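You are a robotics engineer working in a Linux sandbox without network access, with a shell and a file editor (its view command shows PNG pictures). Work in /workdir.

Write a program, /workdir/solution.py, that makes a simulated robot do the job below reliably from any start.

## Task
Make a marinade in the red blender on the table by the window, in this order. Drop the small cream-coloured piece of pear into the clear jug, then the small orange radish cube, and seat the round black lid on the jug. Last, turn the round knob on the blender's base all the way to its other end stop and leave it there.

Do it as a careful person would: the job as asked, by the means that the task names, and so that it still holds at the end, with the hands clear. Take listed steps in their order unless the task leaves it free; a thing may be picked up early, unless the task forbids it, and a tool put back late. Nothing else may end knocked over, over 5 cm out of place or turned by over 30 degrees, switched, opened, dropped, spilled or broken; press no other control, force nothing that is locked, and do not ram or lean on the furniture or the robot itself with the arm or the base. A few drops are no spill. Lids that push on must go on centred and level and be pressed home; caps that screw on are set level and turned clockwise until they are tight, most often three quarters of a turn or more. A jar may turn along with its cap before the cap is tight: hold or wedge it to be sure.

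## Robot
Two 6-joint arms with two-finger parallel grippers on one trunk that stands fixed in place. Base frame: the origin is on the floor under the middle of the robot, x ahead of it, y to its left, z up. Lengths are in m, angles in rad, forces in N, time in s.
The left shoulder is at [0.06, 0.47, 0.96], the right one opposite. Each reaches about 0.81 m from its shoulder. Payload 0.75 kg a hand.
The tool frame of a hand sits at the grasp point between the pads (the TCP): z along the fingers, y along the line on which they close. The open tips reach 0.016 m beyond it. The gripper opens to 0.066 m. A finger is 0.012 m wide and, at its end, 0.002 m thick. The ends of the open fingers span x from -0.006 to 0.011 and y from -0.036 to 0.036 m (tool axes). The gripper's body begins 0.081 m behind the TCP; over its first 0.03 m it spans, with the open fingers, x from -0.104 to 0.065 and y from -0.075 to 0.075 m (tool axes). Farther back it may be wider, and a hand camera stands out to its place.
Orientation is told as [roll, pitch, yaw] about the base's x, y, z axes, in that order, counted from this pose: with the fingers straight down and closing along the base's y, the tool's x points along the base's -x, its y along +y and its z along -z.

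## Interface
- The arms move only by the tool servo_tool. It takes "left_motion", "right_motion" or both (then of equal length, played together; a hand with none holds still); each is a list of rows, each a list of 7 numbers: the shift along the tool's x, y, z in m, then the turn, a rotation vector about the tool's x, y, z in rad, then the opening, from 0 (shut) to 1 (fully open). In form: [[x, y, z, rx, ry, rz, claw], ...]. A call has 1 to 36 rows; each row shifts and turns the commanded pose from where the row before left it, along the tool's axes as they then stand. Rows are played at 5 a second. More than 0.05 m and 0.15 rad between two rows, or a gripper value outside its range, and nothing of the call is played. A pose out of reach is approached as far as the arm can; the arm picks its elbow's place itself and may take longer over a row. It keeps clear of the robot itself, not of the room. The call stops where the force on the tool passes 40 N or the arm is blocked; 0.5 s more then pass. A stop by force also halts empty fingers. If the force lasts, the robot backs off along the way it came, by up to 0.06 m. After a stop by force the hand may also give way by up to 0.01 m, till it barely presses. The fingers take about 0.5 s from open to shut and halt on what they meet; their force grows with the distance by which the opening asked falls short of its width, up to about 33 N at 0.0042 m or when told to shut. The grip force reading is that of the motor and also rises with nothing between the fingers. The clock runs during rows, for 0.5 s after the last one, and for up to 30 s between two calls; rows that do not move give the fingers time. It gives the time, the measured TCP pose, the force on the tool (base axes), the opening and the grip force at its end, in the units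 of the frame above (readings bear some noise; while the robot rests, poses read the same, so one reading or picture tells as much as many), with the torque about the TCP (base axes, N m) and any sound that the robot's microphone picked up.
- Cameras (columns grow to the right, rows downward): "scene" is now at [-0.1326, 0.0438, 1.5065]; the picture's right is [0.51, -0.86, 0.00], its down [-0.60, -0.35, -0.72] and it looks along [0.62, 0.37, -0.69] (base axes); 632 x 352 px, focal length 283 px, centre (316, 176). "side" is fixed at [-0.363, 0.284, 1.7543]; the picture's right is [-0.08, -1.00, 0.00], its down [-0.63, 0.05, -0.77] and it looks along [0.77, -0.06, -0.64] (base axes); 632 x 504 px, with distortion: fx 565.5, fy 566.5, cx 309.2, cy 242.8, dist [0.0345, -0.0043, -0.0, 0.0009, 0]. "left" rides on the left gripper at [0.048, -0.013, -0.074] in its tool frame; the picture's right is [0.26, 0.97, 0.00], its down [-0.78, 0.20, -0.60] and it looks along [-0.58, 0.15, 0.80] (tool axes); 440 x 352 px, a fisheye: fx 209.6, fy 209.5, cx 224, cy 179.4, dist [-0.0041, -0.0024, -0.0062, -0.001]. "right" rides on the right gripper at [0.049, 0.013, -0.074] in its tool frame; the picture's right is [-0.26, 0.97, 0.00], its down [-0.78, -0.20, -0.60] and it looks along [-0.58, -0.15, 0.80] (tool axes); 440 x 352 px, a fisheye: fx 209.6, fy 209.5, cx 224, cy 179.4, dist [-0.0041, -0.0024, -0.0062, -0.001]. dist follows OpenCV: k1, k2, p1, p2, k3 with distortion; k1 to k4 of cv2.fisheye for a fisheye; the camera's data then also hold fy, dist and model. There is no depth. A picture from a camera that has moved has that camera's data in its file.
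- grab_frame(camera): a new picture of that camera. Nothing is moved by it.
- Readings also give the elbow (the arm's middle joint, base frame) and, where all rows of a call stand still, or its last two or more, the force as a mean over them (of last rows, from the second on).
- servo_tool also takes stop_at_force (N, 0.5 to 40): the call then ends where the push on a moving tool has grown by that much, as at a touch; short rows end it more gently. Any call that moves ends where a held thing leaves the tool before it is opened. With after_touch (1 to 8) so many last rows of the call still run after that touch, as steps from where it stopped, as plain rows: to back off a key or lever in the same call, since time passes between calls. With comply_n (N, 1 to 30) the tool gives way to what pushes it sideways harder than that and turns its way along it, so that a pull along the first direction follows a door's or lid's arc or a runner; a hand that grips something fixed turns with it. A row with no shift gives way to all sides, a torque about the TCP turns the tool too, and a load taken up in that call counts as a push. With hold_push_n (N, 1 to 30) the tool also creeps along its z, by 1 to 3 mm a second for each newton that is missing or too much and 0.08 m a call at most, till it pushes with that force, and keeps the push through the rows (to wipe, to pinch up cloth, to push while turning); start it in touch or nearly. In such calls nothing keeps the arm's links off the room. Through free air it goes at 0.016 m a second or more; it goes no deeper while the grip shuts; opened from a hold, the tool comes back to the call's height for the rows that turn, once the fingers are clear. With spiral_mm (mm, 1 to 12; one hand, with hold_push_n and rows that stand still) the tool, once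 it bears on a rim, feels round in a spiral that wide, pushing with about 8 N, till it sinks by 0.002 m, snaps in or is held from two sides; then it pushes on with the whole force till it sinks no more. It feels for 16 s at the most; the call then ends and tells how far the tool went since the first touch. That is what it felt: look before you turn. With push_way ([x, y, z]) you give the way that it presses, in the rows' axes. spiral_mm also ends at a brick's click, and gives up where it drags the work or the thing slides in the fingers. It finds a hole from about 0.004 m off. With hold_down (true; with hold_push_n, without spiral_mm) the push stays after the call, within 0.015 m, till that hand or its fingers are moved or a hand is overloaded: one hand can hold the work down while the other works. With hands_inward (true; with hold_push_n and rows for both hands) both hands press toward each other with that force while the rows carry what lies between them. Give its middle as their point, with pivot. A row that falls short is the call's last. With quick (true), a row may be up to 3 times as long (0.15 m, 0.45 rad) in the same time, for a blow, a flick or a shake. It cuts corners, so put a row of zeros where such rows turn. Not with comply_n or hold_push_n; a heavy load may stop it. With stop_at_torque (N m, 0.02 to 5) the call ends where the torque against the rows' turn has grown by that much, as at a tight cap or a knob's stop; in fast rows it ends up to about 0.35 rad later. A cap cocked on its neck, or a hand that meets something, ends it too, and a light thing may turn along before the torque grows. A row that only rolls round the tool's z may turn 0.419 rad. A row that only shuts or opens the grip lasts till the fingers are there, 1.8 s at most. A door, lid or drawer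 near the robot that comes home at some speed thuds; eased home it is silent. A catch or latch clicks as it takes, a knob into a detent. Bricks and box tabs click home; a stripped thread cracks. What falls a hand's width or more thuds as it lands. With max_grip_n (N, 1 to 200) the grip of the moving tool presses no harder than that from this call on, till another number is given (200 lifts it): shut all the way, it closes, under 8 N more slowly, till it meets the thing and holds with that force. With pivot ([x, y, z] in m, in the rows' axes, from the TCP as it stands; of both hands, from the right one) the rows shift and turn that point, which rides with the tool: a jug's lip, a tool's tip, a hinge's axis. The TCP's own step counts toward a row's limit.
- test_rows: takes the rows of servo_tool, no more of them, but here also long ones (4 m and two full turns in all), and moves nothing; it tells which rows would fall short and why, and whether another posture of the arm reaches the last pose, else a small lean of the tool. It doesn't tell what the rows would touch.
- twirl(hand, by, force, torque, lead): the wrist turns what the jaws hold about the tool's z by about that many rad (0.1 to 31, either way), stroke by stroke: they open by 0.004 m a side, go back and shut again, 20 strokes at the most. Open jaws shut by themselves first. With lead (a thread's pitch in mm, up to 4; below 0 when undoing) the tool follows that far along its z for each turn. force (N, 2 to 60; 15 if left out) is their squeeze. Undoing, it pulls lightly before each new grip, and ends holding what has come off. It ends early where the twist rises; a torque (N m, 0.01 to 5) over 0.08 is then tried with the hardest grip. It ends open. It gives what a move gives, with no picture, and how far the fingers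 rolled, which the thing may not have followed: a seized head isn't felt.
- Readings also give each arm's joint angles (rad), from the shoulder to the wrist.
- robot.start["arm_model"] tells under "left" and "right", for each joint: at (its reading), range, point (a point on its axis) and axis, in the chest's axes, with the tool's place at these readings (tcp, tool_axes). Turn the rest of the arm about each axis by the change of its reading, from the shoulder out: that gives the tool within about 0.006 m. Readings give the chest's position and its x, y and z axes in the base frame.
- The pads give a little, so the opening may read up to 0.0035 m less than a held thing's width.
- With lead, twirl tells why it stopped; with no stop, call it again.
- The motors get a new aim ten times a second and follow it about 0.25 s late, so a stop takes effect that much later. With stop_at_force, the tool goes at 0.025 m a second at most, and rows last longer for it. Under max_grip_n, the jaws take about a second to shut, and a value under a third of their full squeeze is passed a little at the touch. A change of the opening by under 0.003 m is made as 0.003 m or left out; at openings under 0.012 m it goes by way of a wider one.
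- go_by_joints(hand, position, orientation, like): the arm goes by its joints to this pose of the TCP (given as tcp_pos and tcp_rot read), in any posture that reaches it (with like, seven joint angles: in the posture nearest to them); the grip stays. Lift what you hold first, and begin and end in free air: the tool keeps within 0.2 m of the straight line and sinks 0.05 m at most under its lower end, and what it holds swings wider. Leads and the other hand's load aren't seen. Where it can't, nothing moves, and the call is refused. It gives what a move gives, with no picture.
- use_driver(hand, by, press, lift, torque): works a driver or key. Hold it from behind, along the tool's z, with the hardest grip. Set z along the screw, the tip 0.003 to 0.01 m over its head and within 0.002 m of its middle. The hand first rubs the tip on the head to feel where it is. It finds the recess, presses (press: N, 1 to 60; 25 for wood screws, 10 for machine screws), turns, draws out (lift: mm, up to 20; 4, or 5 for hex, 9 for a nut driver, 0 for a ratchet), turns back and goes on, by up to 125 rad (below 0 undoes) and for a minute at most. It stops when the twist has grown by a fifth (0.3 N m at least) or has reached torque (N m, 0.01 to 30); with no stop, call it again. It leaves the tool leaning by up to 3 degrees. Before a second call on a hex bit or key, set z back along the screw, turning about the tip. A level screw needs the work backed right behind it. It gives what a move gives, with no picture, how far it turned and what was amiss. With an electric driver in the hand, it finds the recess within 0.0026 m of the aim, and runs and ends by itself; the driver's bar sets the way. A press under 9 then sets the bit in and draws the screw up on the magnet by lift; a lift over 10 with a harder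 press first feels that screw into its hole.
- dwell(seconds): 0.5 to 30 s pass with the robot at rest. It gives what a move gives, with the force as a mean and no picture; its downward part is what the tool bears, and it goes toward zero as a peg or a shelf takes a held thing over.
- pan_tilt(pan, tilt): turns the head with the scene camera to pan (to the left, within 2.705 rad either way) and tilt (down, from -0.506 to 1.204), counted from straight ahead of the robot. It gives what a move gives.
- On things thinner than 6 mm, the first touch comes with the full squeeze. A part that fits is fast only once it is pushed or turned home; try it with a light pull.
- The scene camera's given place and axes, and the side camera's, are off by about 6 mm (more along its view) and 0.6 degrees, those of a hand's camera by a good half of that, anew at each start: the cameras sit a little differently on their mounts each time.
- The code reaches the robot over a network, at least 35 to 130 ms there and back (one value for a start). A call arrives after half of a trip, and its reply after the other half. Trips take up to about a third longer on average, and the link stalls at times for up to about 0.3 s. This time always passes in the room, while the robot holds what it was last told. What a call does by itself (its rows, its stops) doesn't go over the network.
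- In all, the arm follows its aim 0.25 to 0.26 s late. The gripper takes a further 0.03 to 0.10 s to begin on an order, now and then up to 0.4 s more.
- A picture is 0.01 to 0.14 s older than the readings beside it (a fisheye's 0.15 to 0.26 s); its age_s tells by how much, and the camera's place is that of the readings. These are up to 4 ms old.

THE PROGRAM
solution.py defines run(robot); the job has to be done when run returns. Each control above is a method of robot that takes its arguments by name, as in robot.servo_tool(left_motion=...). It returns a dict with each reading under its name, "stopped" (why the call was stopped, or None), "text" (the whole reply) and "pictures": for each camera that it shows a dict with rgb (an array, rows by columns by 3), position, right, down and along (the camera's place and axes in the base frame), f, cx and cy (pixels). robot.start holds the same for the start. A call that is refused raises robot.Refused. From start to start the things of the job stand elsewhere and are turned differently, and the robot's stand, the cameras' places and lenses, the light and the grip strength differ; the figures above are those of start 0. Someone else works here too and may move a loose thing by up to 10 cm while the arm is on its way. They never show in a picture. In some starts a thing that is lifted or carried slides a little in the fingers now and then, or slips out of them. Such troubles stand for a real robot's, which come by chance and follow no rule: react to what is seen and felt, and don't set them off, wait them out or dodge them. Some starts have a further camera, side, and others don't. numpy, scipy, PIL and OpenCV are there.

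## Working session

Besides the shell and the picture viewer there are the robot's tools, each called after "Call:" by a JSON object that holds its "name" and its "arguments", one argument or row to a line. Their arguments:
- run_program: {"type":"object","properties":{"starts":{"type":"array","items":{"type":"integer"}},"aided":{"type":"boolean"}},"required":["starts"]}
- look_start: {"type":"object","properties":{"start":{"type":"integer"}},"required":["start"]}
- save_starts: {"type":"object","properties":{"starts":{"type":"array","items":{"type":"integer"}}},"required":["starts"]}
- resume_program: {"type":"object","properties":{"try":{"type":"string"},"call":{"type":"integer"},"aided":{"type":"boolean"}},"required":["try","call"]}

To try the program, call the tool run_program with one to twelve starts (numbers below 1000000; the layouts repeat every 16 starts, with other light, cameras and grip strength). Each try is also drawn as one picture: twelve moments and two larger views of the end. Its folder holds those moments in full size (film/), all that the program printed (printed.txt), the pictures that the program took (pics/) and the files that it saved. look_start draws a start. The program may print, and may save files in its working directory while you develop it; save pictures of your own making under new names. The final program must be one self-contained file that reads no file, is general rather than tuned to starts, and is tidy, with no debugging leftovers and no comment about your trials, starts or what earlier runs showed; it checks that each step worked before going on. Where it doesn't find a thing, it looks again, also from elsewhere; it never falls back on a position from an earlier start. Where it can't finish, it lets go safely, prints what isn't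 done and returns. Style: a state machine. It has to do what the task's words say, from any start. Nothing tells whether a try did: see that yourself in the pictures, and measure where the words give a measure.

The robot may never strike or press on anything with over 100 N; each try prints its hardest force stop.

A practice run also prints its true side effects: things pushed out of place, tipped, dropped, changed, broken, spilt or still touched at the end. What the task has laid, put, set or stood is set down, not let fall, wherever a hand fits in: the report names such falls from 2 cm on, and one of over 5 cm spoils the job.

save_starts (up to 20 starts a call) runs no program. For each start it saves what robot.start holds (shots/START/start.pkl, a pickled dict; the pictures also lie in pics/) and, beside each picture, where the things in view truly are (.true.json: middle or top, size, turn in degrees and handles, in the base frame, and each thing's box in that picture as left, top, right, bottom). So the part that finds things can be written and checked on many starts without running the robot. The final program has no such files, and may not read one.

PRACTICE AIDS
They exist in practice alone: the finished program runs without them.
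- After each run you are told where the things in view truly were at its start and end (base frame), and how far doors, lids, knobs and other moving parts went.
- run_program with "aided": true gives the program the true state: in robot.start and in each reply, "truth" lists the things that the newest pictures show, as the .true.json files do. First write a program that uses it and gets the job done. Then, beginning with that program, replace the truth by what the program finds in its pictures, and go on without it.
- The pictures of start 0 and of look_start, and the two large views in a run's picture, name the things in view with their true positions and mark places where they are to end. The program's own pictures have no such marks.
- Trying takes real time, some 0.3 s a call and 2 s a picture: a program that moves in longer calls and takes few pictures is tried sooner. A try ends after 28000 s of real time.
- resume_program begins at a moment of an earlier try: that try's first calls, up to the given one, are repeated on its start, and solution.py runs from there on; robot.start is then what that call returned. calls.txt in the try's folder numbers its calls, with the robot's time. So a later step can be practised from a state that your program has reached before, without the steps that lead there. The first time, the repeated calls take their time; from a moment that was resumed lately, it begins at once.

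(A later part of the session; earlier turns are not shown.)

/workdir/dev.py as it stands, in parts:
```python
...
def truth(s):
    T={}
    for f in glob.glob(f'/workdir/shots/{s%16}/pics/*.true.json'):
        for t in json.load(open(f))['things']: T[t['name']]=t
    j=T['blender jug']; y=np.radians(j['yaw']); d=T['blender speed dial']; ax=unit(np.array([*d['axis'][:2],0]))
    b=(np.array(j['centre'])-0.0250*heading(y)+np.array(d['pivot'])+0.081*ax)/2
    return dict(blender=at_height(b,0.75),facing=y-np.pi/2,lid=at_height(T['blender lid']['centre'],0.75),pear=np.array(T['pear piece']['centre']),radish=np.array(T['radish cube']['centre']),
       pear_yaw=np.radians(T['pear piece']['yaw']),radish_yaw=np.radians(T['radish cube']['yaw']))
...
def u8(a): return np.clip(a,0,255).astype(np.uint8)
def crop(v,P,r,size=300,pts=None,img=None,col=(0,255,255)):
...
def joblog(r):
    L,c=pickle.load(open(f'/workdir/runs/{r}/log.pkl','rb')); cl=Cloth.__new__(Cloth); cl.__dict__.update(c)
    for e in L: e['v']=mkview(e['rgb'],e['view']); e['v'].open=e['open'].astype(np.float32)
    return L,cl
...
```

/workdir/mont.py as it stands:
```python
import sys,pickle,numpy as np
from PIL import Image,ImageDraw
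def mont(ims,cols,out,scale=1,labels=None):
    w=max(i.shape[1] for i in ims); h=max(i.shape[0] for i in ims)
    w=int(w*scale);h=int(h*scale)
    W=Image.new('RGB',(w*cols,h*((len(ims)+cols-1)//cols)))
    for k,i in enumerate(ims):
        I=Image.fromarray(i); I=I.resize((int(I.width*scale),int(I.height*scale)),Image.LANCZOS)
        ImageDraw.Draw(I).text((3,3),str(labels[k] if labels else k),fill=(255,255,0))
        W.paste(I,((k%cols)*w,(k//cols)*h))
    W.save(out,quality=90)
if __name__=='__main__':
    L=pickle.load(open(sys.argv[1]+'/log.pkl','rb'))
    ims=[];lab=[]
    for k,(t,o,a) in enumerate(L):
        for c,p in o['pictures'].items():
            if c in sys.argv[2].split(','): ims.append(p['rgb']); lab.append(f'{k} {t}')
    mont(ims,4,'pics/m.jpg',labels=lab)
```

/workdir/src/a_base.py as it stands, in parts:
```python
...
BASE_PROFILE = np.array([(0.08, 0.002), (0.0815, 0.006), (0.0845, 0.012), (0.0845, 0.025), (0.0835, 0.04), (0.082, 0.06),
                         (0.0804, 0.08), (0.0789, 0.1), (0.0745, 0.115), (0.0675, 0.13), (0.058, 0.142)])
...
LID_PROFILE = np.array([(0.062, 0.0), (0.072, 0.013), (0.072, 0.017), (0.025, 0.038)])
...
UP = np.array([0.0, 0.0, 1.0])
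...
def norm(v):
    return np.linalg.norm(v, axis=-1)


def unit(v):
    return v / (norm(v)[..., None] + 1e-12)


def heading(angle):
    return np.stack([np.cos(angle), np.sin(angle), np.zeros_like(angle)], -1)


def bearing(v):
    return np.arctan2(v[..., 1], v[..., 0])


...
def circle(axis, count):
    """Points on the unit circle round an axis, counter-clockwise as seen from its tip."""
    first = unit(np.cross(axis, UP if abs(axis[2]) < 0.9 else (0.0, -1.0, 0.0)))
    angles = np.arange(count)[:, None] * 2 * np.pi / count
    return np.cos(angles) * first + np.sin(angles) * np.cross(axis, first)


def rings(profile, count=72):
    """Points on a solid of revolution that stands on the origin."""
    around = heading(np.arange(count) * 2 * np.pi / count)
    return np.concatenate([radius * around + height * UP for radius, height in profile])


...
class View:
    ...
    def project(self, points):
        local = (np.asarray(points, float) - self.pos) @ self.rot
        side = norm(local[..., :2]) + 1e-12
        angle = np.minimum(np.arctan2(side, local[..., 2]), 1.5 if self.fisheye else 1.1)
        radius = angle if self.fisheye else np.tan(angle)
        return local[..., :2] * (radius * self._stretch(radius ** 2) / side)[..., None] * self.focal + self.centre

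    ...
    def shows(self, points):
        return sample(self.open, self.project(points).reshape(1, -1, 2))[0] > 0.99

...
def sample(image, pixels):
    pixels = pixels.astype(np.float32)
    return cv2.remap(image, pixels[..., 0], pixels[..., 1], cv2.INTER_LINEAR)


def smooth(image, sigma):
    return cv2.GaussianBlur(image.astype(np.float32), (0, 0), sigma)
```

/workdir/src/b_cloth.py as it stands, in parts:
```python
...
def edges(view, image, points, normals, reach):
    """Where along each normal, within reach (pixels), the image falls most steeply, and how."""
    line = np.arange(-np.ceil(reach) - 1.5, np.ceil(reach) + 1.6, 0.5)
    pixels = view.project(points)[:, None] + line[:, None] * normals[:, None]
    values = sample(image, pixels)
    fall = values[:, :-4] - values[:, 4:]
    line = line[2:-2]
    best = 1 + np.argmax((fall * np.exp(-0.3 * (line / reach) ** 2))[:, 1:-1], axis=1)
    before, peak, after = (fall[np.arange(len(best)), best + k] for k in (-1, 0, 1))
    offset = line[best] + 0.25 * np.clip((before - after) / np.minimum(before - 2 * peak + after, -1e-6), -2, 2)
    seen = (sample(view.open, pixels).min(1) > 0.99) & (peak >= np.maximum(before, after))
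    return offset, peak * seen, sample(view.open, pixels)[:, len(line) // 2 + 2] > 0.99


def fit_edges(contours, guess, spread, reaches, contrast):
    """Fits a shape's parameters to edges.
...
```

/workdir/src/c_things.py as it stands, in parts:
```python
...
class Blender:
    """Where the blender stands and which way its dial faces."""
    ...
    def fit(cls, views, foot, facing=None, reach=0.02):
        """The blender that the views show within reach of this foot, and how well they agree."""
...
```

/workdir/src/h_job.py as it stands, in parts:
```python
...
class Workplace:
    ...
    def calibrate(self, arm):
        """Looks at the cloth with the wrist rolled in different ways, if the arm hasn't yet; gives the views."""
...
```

```bash
cd /workdir
cat > t_h.py <<'E'
from dev import *
for r in ['014_start2']+['015_start%d'%s for s in (0,7,3,4,5,8)]:
    L,cl=joblog(r); print(r)
    e=[e for e in L if e['tag']=='scene turn_dial'][0]
    for t in e['truth']:
        if 'blender' in t['name']: print('   ',{k:v for k,v in t.items() if k not in('box','size')})
    for t in L[-1]['truth']:
        if 'dial' in t['name'] or 'drive' in t['name']: print('  end',{k:v for k,v in t.items() if k not in('box','size')})
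E
python3 t_h.py; cat runs/015_start3/calls.txt | tail -30
```

```text
014_start2
    {'name': 'blender jug', 'centre': [0.515, 0.08, 1.003], 'yaw': -93.0, 'tilt': 0, 'foot_top_z': [0.9, 1.105], 'handles': [[0.51, -0.003, 1.027]]}
    {'name': 'blender lid', 'centre': [0.518, 0.106, 1.112], 'yaw': -178.0, 'tilt': 0, 'foot_top_z': [1.093, 1.132], 'handles': [[0.518, 0.106, 1.126]]}
    {'name': 'blender speed dial', 'centre': [0.424, 0.11, 0.835], 'handles': [[0.425, 0.11, 0.835]], 'moves': 'turns', 'axis': [1.0, -0.06, -0.06], 'pivot': [0.436, 0.11, 0.834], 'now': 0.0, 'shut_open': [0.0, 120.0]}
  end {'name': 'blender speed dial', 'centre': [0.424, 0.111, 0.835], 'handles': [[0.425, 0.11, 0.835]], 'moves': 'turns', 'axis': [1.0, -0.06, -0.06], 'pivot': [0.436, 0.11, 0.834], 'now': 120.0, 'shut_open': [0.0, 120.0]}
  end {'name': 'blender drive', 'centre': [0.517, 0.105, 0.896], 'moves': 'turns', 'axis': [0.0, 0.0, 1.0], 'pivot': [0.517, 0.105, 0.901], 'now': 66335.8, 'shut_open': [0.0, 180.0]}
015_start0
    {'name': 'blender jug', 'centre': [0.511, 0.121, 1.003], 'yaw': -85.0, 'tilt': 0, 'foot_top_z': [0.9, 1.105], 'handles': [[0.519, 0.039, 1.027]]}
    {'name': 'blender lid', 'centre': [0.51, 0.145, 1.112], 'yaw': 61.0, 'tilt': 0, 'foot_top_z': [1.093, 1.132], 'handles': [[0.51, 0.145, 1.126]]}
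    {'name': 'blender speed dial', 'centre': [0.416, 0.137, 0.835], 'handles': [[0.417, 0.137, 0.835]], 'moves': 'turns', 'axis': [0.99, 0.1, -0.06], 'pivot': [0.428, 0.138, 0.834], 'now': 0.0, 'shut_open': [0.0, 120.0]}
  end {'name': 'blender speed dial', 'centre': [0.416, 0.138, 0.835], 'handles': [[0.417, 0.138, 0.835]], 'moves': 'turns', 'axis': [0.99, 0.09, -0.06], 'pivot': [0.427, 0.139, 0.834], 'now': 120.0, 'shut_open': [0.0, 120.0]}
  end {'name': 'blender drive', 'centre': [0.508, 0.146, 0.896], 'moves': 'turns', 'axis': [0.0, 0.0, 1.0], 'pivot': [0.508, 0.146, 0.901], 'now': 59727.4, 'shut_open': [0.0, 180.0]}
015_start7
    {'name': 'blender jug', 'centre': [0.584, 0.075, 1.003], 'yaw': -91.0, 'tilt': 0, 'foot_top_z': [0.9, 1.105], 'handles': [[0.582, -0.008, 1.027]]}
    {'name': 'blender lid', 'centre': [0.586, 0.102, 1.112], 'yaw': 19.0, 'tilt': 0, 'foot_top_z': [1.093, 1.132], 'handles': [[0.586, 0.102, 1.126]]}
    {'name': 'blender speed dial', 'centre': [0.491, 0.1, 0.835], 'handles': [[0.492, 0.1, 0.835]], 'moves': 'turns', 'axis': [1.0, -0.01, -0.06], 'pivot': [0.503, 0.1, 0.834], 'now': 0.0, 'shut_open': [0.0, 120.0]}
  end {'name': 'blender speed dial', 'centre': [0.491, 0.1, 0.835], 'handles': [[0.492, 0.1, 0.835]], 'moves': 'turns', 'axis': [1.0, 0.0, -0.06], 'pivot': [0.503, 0.1, 0.834], 'now': 120.0, 'shut_open': [0.0, 120.0]}
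  end {'name': 'blender drive', 'centre': [0.584, 0.099, 0.896], 'moves': 'turns', 'axis': [0.0, 0.0, 1.0], 'pivot': [0.584, 0.099, 0.901], 'now': 72496.6, 'shut_open': [0.0, 180.0]}
015_start3
    {'name': 'blender jug', 'centre': [0.458, 0.071, 1.003], 'yaw': -91.0, 'tilt': 0, 'foot_top_z': [0.9, 1.105], 'handles': [[0.457, -0.012, 1.027]]}
    {'name': 'blender lid', 'centre': [0.46, 0.097, 1.112], 'yaw': -50.0, 'tilt': 0, 'foot_top_z': [1.093, 1.132], 'handles': [[0.46, 0.097, 1.126]]}
    {'name': 'blender speed dial', 'centre': [0.365, 0.097, 0.835], 'handles': [[0.366, 0.097, 0.835]], 'moves': 'turns', 'axis': [1.0, -0.01, -0.06], 'pivot': [0.377, 0.097, 0.834], 'now': 0.0, 'shut_open': [0.0, 120.0]}
  end {'name': 'blender speed dial', 'centre': [0.365, 0.097, 0.835], 'handles': [[0.366, 0.097, 0.835]], 'moves': 'turns', 'axis': [1.0, -0.01, -0.06], 'pivot': [0.377, 0.097, 0.834], 'now': 119.6, 'shut_open': [0.0, 120.0]}
015_start4
    {'name': 'blender jug', 'centre': [0.453, 0.052, 1.003], 'yaw': -97.0, 'tilt': 0, 'foot_top_z': [0.9, 1.105], 'handles': [[0.443, -0.031, 1.027]]}
    {'name': 'blender lid', 'centre': [0.455, 0.074, 1.112], 'yaw': -145.0, 'tilt': 0, 'foot_top_z': [1.093, 1.132], 'handles': [[0.455, 0.074, 1.126]]}
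    {'name': 'blender speed dial', 'centre': [0.364, 0.087, 0.835], 'handles': [[0.365, 0.087, 0.835]], 'moves': 'turns', 'axis': [0.99, -0.12, -0.06], 'pivot': [0.375, 0.086, 0.834], 'now': 0.0, 'shut_open': [0.0, 120.0]}
  end {'name': 'blender speed dial', 'centre': [0.364, 0.088, 0.835], 'handles': [[0.365, 0.087, 0.835]], 'moves': 'turns', 'axis': [0.99, -0.12, -0.06], 'pivot': [0.375, 0.086, 0.834], 'now': 120.0, 'shut_open': [0.0, 120.0]}
015_start5
    {'name': 'blender jug', 'centre': [0.467, 0.098, 1.003], 'yaw': -83.0, 'tilt': 0, 'foot_top_z': [0.9, 1.105], 'handles': [[0.476, 0.016, 1.027]]}
    {'name': 'blender lid', 'centre': [0.464, 0.126, 1.112], 'yaw': 66.0, 'tilt': 0, 'foot_top_z': [1.093, 1.132], 'handles': [[0.464, 0.126, 1.126]]}
    {'name': 'blender speed dial', 'centre': [0.372, 0.113, 0.835], 'handles': [[0.373, 0.113, 0.835]], 'moves': 'turns', 'axis': [0.99, 0.11, -0.06], 'pivot': [0.384, 0.114, 0.834], 'now': 0.0, 'shut_open': [0.0, 120.0]}
  end {'name': 'blender speed dial', 'centre': [0.371, 0.115, 0.835], 'handles': [[0.372, 0.115, 0.835]], 'moves': 'turns', 'axis': [0.99, 0.1, -0.06], 'pivot': [0.382, 0.116, 0.834], 'now': 119.6, 'shut_open': [0.0, 120.0]}
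015_start8
    {'name': 'blender jug', 'centre': [0.52, 0.206, 1.003], 'yaw': -83.0, 'tilt': 0, 'foot_top_z': [0.9, 1.105], 'handles': [[0.53, 0.123, 1.027]]}
    {'name': 'blender lid', 'centre': [0.519, 0.23, 1.112], 'yaw': -92.0, 'tilt': 0, 'foot_top_z': [1.093, 1.132], 'handles': [[0.519, 0.23, 1.126]]}
    {'name': 'blender speed dial', 'centre': [0.425, 0.219, 0.835], 'handles': [[0.426, 0.22, 0.835]], 'moves': 'turns', 'axis': [0.99, 0.12, -0.06], 'pivot': [0.437, 0.221, 0.834], 'now': 0.0, 'shut_open': [0.0, 120.0]}
  end {'name': 'blender speed dial', 'centre': [0.425, 0.219, 0.835], 'handles': [[0.426, 0.219, 0.835]], 'moves': 'turns', 'axis': [0.99, 0.12, -0.06], 'pivot': [0.436, 0.221, 0.834], 'now': 120.0, 'shut_open': [0.0, 120.0]}
55 87.2 s servo_tool
56 88.4 s servo_tool
57 88.4 s grab_frame
58 90.0 s servo_tool
59 96.4 s servo_tool
60 97.5 s servo_tool
61 98.3 s servo_tool
62 98.3 s grab_frame
63 98.5 s grab_frame
64 99.8 s servo_tool
65 101.6 s servo_tool
66 102.7 s servo_tool
67 104.9 s servo_tool
68 112.6 s servo_tool
69 114.8 s servo_tool
70 115.6 s servo_tool
71 115.6 s grab_frame
72 123.7 s servo_tool
73 124.8 s servo_tool
74 127.2 s servo_tool
75 134.9 s servo_tool
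76 135.7 s servo_tool
77 137.9 s servo_tool
78 138.6 s servo_tool
79 138.7 s grab_frame
80 140.7 s servo_tool
81 141.9 s servo_tool
82 142.6 s servo_tool
83 142.7 s grab_frame
84 152.7 s servo_tool
```

```bash
cd /workdir && cat > t_h.py <<'E'
from dev import *
for r in ['014_start2']+['015_start%d'%s for s in (0,7,3,4,5,8)]:
    L,cl=joblog(r); print(r)
    for e in L:
        d={t['name']:t.get('now') for t in e['truth'] or [] if 'drive' in t['name'] or 'dial' in t['name']}
        if e['time']>85: print('   ',e['tag'],e['time'],d)
E
python3 t_h.py
```

```text
014_start2
    scene turn_dial 85.5 {'blender speed dial': 0.0}
    left turn_dial 97.0 {'blender speed dial': 0.0, 'blender drive': 0.0}
    scene turn_dial 97.0 {'blender speed dial': 0.0, 'blender drive': 0.0}
    left turn_dial 114.7 {'blender speed dial': 60.3, 'blender drive': 6474.2}
    left turn_dial 139.8 {'blender speed dial': 120.0, 'blender drive': 49865.8}
    left turn_dial 145.3 {'blender speed dial': 120.0, 'blender drive': 66335.8}
015_start0
    left turn_dial 92.9 {'blender speed dial': 0.0, 'blender drive': 0.0}
    scene turn_dial 92.9 {'blender speed dial': 0.0, 'blender drive': 0.0}
    left turn_dial 111.6 {'blender speed dial': 59.5, 'blender drive': 7554.2}
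    left turn_dial 134.6 {'blender speed dial': 120.0, 'blender drive': 47247.4}
    left turn_dial 138.7 {'blender speed dial': 120.0, 'blender drive': 59727.4}
015_start7
    right seat_lid 92.5 {'blender speed dial': 0.0, 'blender drive': 0.0}
    scene seat_lid 92.5 {'blender speed dial': 0.0, 'blender drive': 0.0}
    scene turn_dial 99.0 {'blender speed dial': 0.0}
    left turn_dial 111.1 {'blender speed dial': 0.0, 'blender drive': 0.0}
    scene turn_dial 111.1 {'blender speed dial': 0.0, 'blender drive': 0.0}
    left turn_dial 132.7 {'blender speed dial': 69.3, 'blender drive': 8072.6}
    left turn_dial 156.0 {'blender speed dial': 120.0, 'blender drive': 52636.6}
    left turn_dial 162.6 {'blender speed dial': 120.0, 'blender drive': 72496.6}
015_start3
    scene turn_dial 88.4 {'blender speed dial': 0.0}
    left turn_dial 98.3 {'blender speed dial': 0.0}
    scene turn_dial 98.3 {'blender speed dial': 0.0}
    left turn_dial 115.6 {'blender speed dial': 59.5}
    left turn_dial 138.6 {'blender speed dial': 120.0}
    left turn_dial 142.6 {'blender speed dial': 119.6}
015_start4
    right seat_lid 92.5 {'blender speed dial': 0.0}
    scene seat_lid 92.5 {'blender speed dial': 0.0}
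    scene turn_dial 96.6 {'blender speed dial': 0.0}
    left turn_dial 106.4 {'blender speed dial': 0.0}
    scene turn_dial 106.4 {'blender speed dial': 0.0}
    left turn_dial 125.9 {'blender speed dial': 68.5}
    left turn_dial 152.4 {'blender speed dial': 120.0}
    left turn_dial 156.7 {'blender speed dial': 120.0}
015_start5
    scene turn_dial 85.5 {'blender speed dial': 0.0}
    left turn_dial 95.1 {'blender speed dial': 0.0}
    scene turn_dial 95.1 {'blender speed dial': 0.0}
    left turn_dial 111.6 {'blender speed dial': 68.8}
    left turn_dial 131.5 {'blender speed dial': 120.0}
    left turn_dial 135.5 {'blender speed dial': 119.6}
015_start8
    scene turn_dial 86.8 {'blender speed dial': 0.0}
    left turn_dial 96.5 {'blender speed dial': 0.0}
    scene turn_dial 96.5 {'blender speed dial': 0.0}
    left turn_dial 118.1 {'blender speed dial': 68.9}
    left turn_dial 141.5 {'blender speed dial': 120.0}
    left turn_dial 146.8 {'blender speed dial': 120.0}
```

View /workdir/runs/015_start3/film.png

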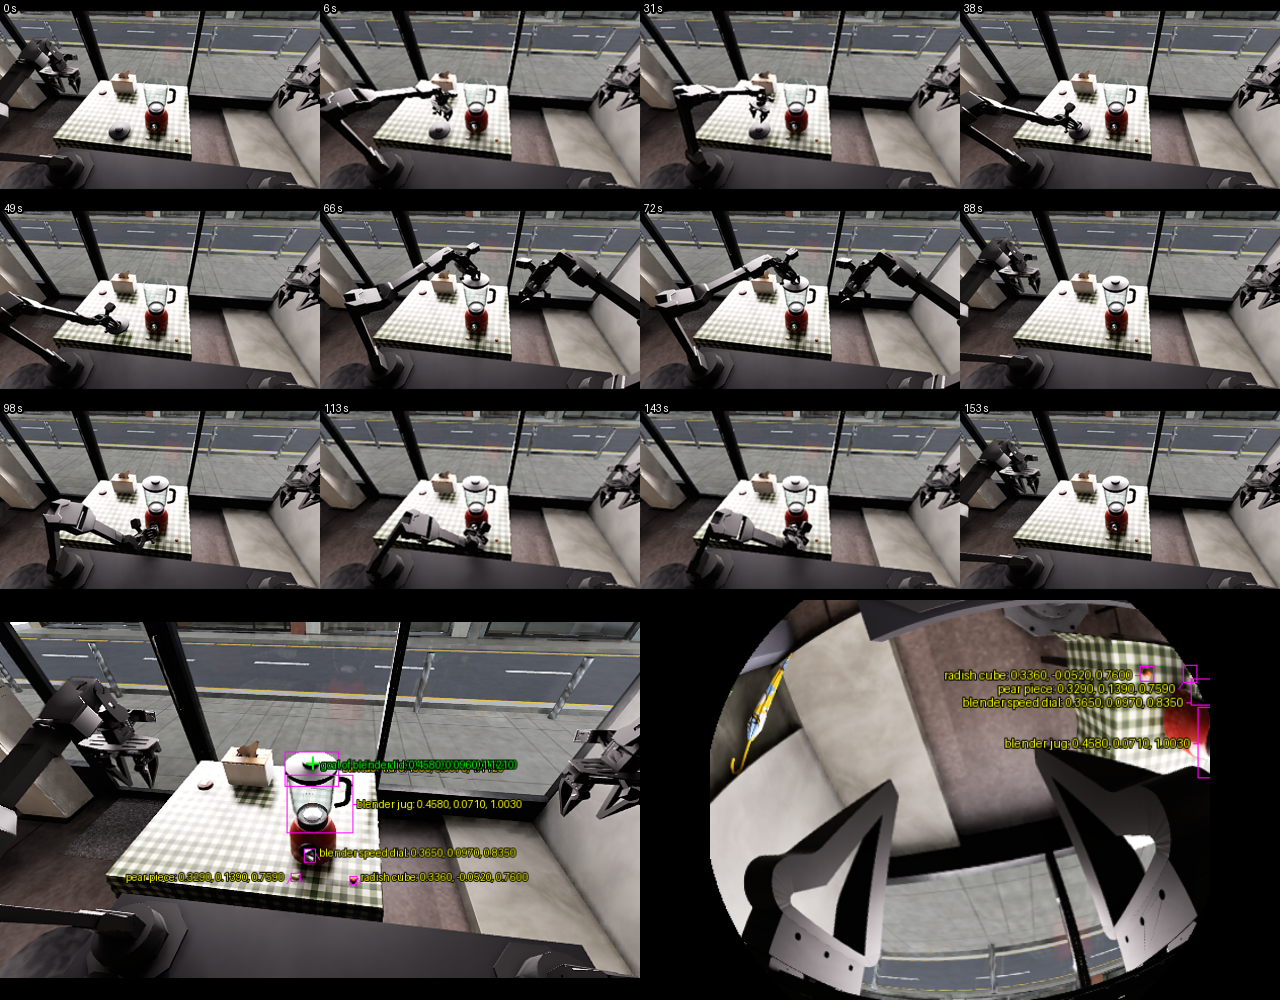

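```bash
cd /workdir
cat > t_h.py <<'E'
from dev import *
ims=[];lab=[]
for r in ['014_start2']+['015_start%d'%s for s in (0,1,3,4,5,7,8)]:
    L,cl=joblog(r); s=int(r.split('start')[1]); T=truth(s)
    E=[e for e in L if 'seat_lid' in e['tag']]
    w=[e for e in E if e['tag'].startswith('right')]; sc=[e for e in E if e['tag'].startswith('scene')][1:]
    e=sc[0]; t={t['name']:t for t in e['truth']}
    (p,R),_=e['arms']['left']; est=p+R@e['held']; foot=e['blender'][0]
    lid=np.array(t['blender lid']['centre'])
    print(r,'true lid-axis',((lid-T['blender'])*1000).round(1)-(0,0,19.5),t['blender lid']['tilt'],'est',((est-foot)*1000).round(1),[x['v'].registered for x in w])
    for e in (w[0],w[-1],sc[0],sc[-1]):
        im=crop(e['v'],foot+0.36*UP,0.11,300)
        ims.append(im[::-1,::-1] if e['v'].fisheye else im); lab.append('%d %s'%(s,e['tag']))
mont(ims[:],8,'pics/m.jpg',labels=lab)
E
python3 t_h.py
```

```text
014_start2 true lid-axis [  2.4   0.9 365.5] 1 est [ -0.8   0.2 365.3] [True, True, True]
015_start0 true lid-axis [  5.8   1.  365.5] 1 est [ -0.1  -0.9 365.4] [True, True, True]
015_start1 true lid-axis [  5.   -1.7 365.5] 0 est [ -0.1  -0.  365.6] [True, True]
015_start3 true lid-axis [  3.8  -1.1 364.5] 1 est [ -1.   -0.5 364.7] [True, True, True]
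015_start4 true lid-axis [  0.3  -3.5 363.5] 0 est [  0.4  -0.2 364.7] [True, True, True]
015_start5 true lid-axis [  0.8   1.1 362.5] 1 est [  0.2   0.1 363.7] [True, True, True]
015_start7 true lid-axis [  4.    1.4 366.5] 1 est [  0.4  -0.2 365.1] [True, True, True]
015_start8 true lid-axis [  1.8   0.2 365.5] 0 est [ -1.1  -0.5 365.7] [True, True, True]
```

View /workdir/pics/m.jpg

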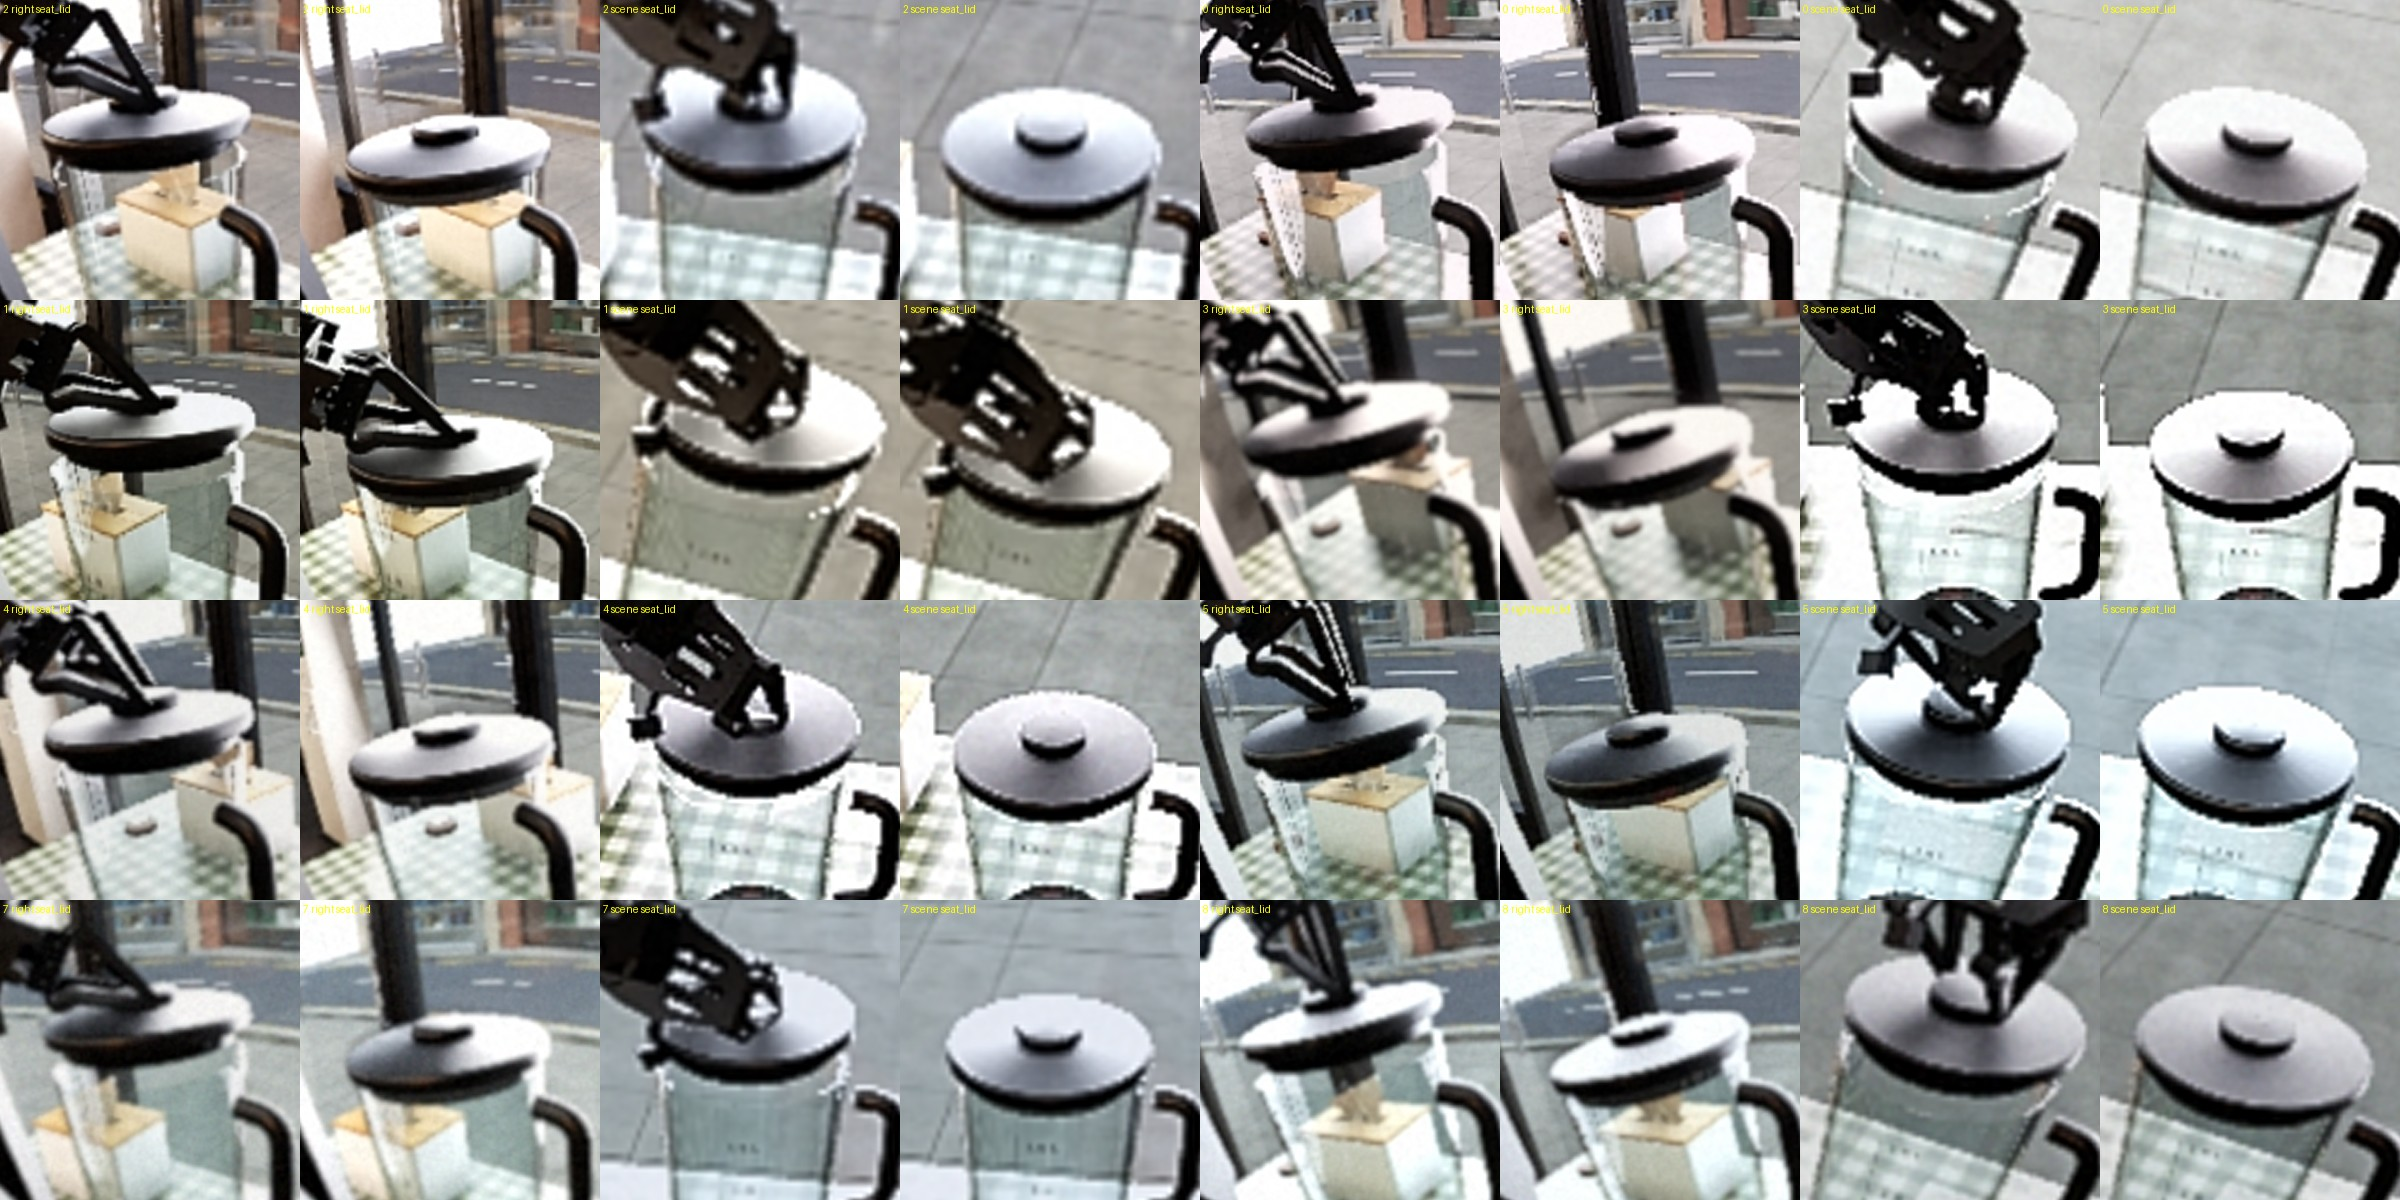

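```bash
cd /workdir && python3 - <<'E'
p='src/b_cloth.py'; s=open(p).read()
s=s.replace('''    """Where along each normal, within reach (pixels), the image falls most steeply, and how."""''','''    """Where along each normal, within reach (pixels), the image falls most steeply, and how.

    In an image of several channels, any change counts as a fall.
    """''')
s=s.replace('''    fall = values[:, :-4] - values[:, 4:]
''','''    fall = values[:, :-4] - values[:, 4:]
    fall = norm(fall) if fall.ndim == 3 else fall
''')
open(p,'w').write(s)
p='src/c_things.py'; s=open(p).read()
s+='''

def fit_raised_lid(views, foot):
    """The foot and the axis of the lid near the jug's mouth, and how well the views agree.

    The dome mirrors the window, so the lid shows as a dark band at its near side, and as any
    change of colour at its far side.
    """
    images = [np.sqrt(smooth(view.rgb, 0.6) + 10) for view in views]

    def contours(value):
        axis = unit(UP + (value[3], value[4], 0))
        around = circle(axis, 90)
        for view, image in zip(views, images):
            dark = -image.mean(-1)
            facing = around @ unit(np.cross(axis, np.cross(view.pos - value[:3], axis)))
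            for (radius, height), part, cue, way in ((LID_PROFILE[0], facing > 0.5, dark, 1), (LID_PROFILE[2], facing > 0.4, dark, -1),
                                                     (LID_PROFILE[2], facing < 0.1, image / np.sqrt(3), 1)):
                spokes = radius * around[part] + (height - 0.015) * axis
                points = value[:3] + spokes
                along = unit(view.project(points + 0.001 * np.cross(axis, around[part])) - view.project(points))
                normals = way * np.stack([-along[:, 1], along[:, 0]], -1)
                slopes = np.broadcast_arrays(*np.eye(3), np.cross((0, 1, 0), spokes), np.cross((-1, 0, 0), spokes))
                yield view, cue, points, normals, np.stack(slopes, 1)

    value, _, agree = fit_edges(contours, (*(foot + 0.015 * UP), 0, 0), (0.01, 0.01, 0.01, 0.1, 0.1), (0.012, 0.008, 0.004, 0.003), 1.2)
    axis = unit(UP + (value[3], value[4], 0))
    return value[:3] - 0.015 * axis, axis, agree
'''
open(p,'w').write(s)
E
cat > t_h.py <<'E'
from dev import *
ims=[];lab=[]; rng=np.random.default_rng(0)
RUNS=sys.argv[1:] or ['014_start2']+['015_start%d'%s for s in (0,1,3,4,5,7,8)]
for r in RUNS:
    L,cl=joblog(r); s=int(r.split('start')[1]); T=truth(s)
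    E=[e for e in L if 'seat_lid' in e['tag']]; side=E[0]['arm']
    w=[e for e in E if not e['tag'].startswith(side) and not e['tag'].startswith('scene')]; sc=[e for e in E if e['tag'].startswith('scene')][1:]
    hand=[e['v'] for e in L if e['stack'][0] in('calibrate','look_down') and e['time']<w[0]['time']]
    b0=Blender(*sc[0]['blender'])
    for k in (0,-1):
        e=sc[k]; t={t['name']:t for t in e['truth']}; V=[w[k]['v'],e['v']]
        b,ag=Blender.fit(V,b0.foot,b0.facing,0.01); b2,_=Blender.fit(V+[v for v in hand if v.shows(b0.foot+rings(BASE_PROFILE,12)).mean()>0.5],b0.foot,b0.facing,0.01)
        (p,R),_=e['arms'][side]; est=p+R@e['held']
        lid=np.array(t['blender lid']['centre'])-T['blender']-0.0195*UP
        g=est if k==0 else b.mouth-0.013*UP
        f,a,agl=fit_raised_lid(V,g)
        dev=[norm(fit_raised_lid(V,g+0.008*unit(rng.normal(size=3)))[0]-f) for _ in range(10)]
        print(r,k,'true',(lid*1000).round(1),'| vis err',((f-b.foot-lid)*1000).round(1),((f-b2.foot-lid)*1000).round(1),'tilt',np.degrees(a[:2]).round(1),'ag %.2f'%agl,'basin %.1f'%(max(dev)*1000),
           *(['| arm err',((est-b.foot-lid)*1000).round(1),((est-b2.foot-lid)*1000).round(1)] if k==0 else []))
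        for v in V:
            im=crop(v,b.foot+0.36*UP,0.1,300,pts=np.concatenate([f+h*a+rr*circle(a,40) for rr,h in LID_PROFILE[[0,2]]]))
            ims.append(im[::-1,::-1] if v.fisheye else im); lab.append('%d'%s)
mont(ims[:],8,'pics/m.jpg',labels=lab)
E
python3 t_h.py
```

```text
014_start2 0 true [  2.4   0.9 365.5] | vis err [-6.9 -1.9  7. ] [-5.5 -2.   7. ] tilt [-0.8 -0.6] ag 0.59 basin 10.9 | arm err [-2.2 -0.4 -0.2] [-0.8 -0.4 -0.2]
014_start2 -1 true [  1.4   0.9 342.5] | vis err [-3.9 -1.2  7.5] [-2.5 -1.2  7.5] tilt [-0.9 -0.4] ag 0.71 basin 1.0
015_start0 0 true [  5.8   1.  365.5] | vis err [-6.8 -2.9  7.6] [-5.7 -2.7  7.6] tilt [-1.3  0.2] ag 0.50 basin 16.0 | arm err [-5.3 -1.9 -0.1] [-4.2 -1.7 -0.1]
015_start0 -1 true [  1.8  -1.  342.5] | vis err [-3.4 -2.   7.1] [-2.4 -1.8  7.1] tilt [-1.6 -0.7] ag 0.64 basin 12.6
015_start1 0 true [  5.   -1.7 365.5] | vis err [-6.  -0.2  5.7] [-4.  -0.6  5.7] tilt [-1.8  0.5] ag 0.60 basin 5.6 | arm err [-3.7  2.1  0.1] [-1.7  1.7  0.1]
015_start1 -1 true [  2.   -1.7 342.5] | vis err [-4.2 -0.1  6.3] [-2.3 -0.5  6.3] tilt [-2.3 -0. ] ag 0.59 basin 13.0
015_start3 0 true [  3.8  -1.1 364.5] | vis err [-4.5 -2.2  7.6] [-4.5 -2.1  7.6] tilt [-1.1 -2.1] ag 0.54 basin 11.0 | arm err [-4.2  0.6  0.2] [-4.1  0.7  0.2]
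015_start3 -1 true [  1.8   0.9 342.5] | vis err [-3.3 -2.3  8. ] [-2.6 -2.1  8. ] tilt [-0.4 -0.5] ag 0.60 basin 7.7
015_start4 0 true [  0.3  -3.5 363.5] | vis err [-1.3 -0.8  7.8] [-0.9 -0.3  7.8] tilt [-0.1 -0.4] ag 0.56 basin 13.9 | arm err [0.4 2.9 1.2] [0.8 3.4 1.2]
015_start4 -1 true [ -0.7  -2.5 342.5] | vis err [-1.6 -0.7  7.5] [-0.9  0.   7.5] tilt [-0.3 -0.4] ag 0.69 basin 2.0
015_start5 0 true [  0.8   1.1 362.5] | vis err [-4.2 -1.7  6.9] [-3.2 -1.7  6.9] tilt [-2.8  0.3] ag 0.58 basin 1.4 | arm err [-0.4 -1.3  1.2] [ 0.7 -1.3  1.2]
015_start5 -1 true [ -0.2   3.1 342.5] | vis err [2.1 1.4 3.1] [3.2 1.5 3.1] tilt [-2.3  1.2] ag 0.56 basin 7.4
015_start7 0 true [  4.    1.4 366.5] | vis err [ 0.8 -1.3  2.9] [ 1.9 -1.1  2.9] tilt [-1.7  1.4] ag 0.64 basin 2.1 | arm err [-2.9 -1.3 -1.4] [-1.8 -1.1 -1.4]
015_start7 -1 true [  2.    2.4 342.5] | vis err [-4.5 -1.8  7.4] [-3.1 -1.5  7.4] tilt [-2.3 -0.7] ag 0.65 basin 17.5
015_start8 0 true [  1.8   0.2 365.5] | vis err [-4.9 -3.   8.3] [-3.2 -2.3  8.3] tilt [-0.6 -0.6] ag 0.66 basin 6.4 | arm err [-2.2 -1.4  0.2] [-0.6 -0.7  0.2]
015_start8 -1 true [  1.8  -0.8 342.5] | vis err [-5.3 -1.9  7.6] [-3.1 -1.3  7.6] tilt [-0.9 -0.7] ag 0.65 basin 10.6
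```

View /workdir/pics/m.jpg

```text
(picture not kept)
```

```bash
cd /workdir && cat > t_i.py <<'E'
from dev import *
RUNS=['014_start2']+['015_start%d'%s for s in (0,1,3,4,5,7,8)]
D=[]
for r in RUNS:
    L,cl=joblog(r); s=int(r.split('start')[1]); T=truth(s)
    E=[e for e in L if 'seat_lid' in e['tag']]; side=E[0]['arm']
    w=[e for e in E if not e['tag'].startswith(side) and not e['tag'].startswith('scene')]; sc=[e for e in E if e['tag'].startswith('scene')][1:]
    hand=[e['v'] for e in L if e['stack'][0] in('calibrate','look_down') and e['time']<w[0]['time']]
    b0=Blender(*sc[0]['blender'])
    for k in (0,-1):
        e=sc[k]; t={t['name']:t for t in e['truth']}; V=[w[k]['v'],e['v']]
        b2,_=Blender.fit(V+[v for v in hand if v.shows(b0.foot+rings(BASE_PROFILE,12)).mean()>0.5],b0.foot,b0.facing,0.01)
        (p,R),_=e['arms'][side]; est=p+R@e['held']
        D.append((s,k,V,b2.foot+np.array(t['blender lid']['centre'])-T['blender']-0.0195*UP,est))
pickle.dump([(s,k,[v.__dict__ for v in V],f,est) for s,k,V,f,est in D],open('lidviews.pkl','wb'))
# mean profile across edges, as function of height on a cylinder of given radius, by azimuth
out=[]
for vi in (0,1):
  for k in (0,-1):
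    acc=0
    for s,kk,V,f,_ in D:
        if kk!=k: continue
        v=V[vi]; az=bearing(v.pos-f)+np.radians(np.arange(-180,180,1)); h=np.arange(0.045,-0.015,-0.00025)
        P=f+0.072*heading(az)[None]+h[:,None,None]*UP
        acc=acc+sample(np.sqrt(v.rgb.mean(-1)+10),v.project(P))/8
    im=np.dstack([u8((acc-3)*19)]*3); im=cv2.resize(im,None,fx=2.4,fy=2)
    for hh in (0,0.013,0.017,0.022): y=int((0.045-hh)/0.00025*2); im[y,::8]=(0,255,255)
    out.append(im)
mont(out,2,'pics/m.jpg',labels=['watch hover','watch seated','scene hover','scene seated'])
E
python3 t_i.py
```

```text
(no output)
```

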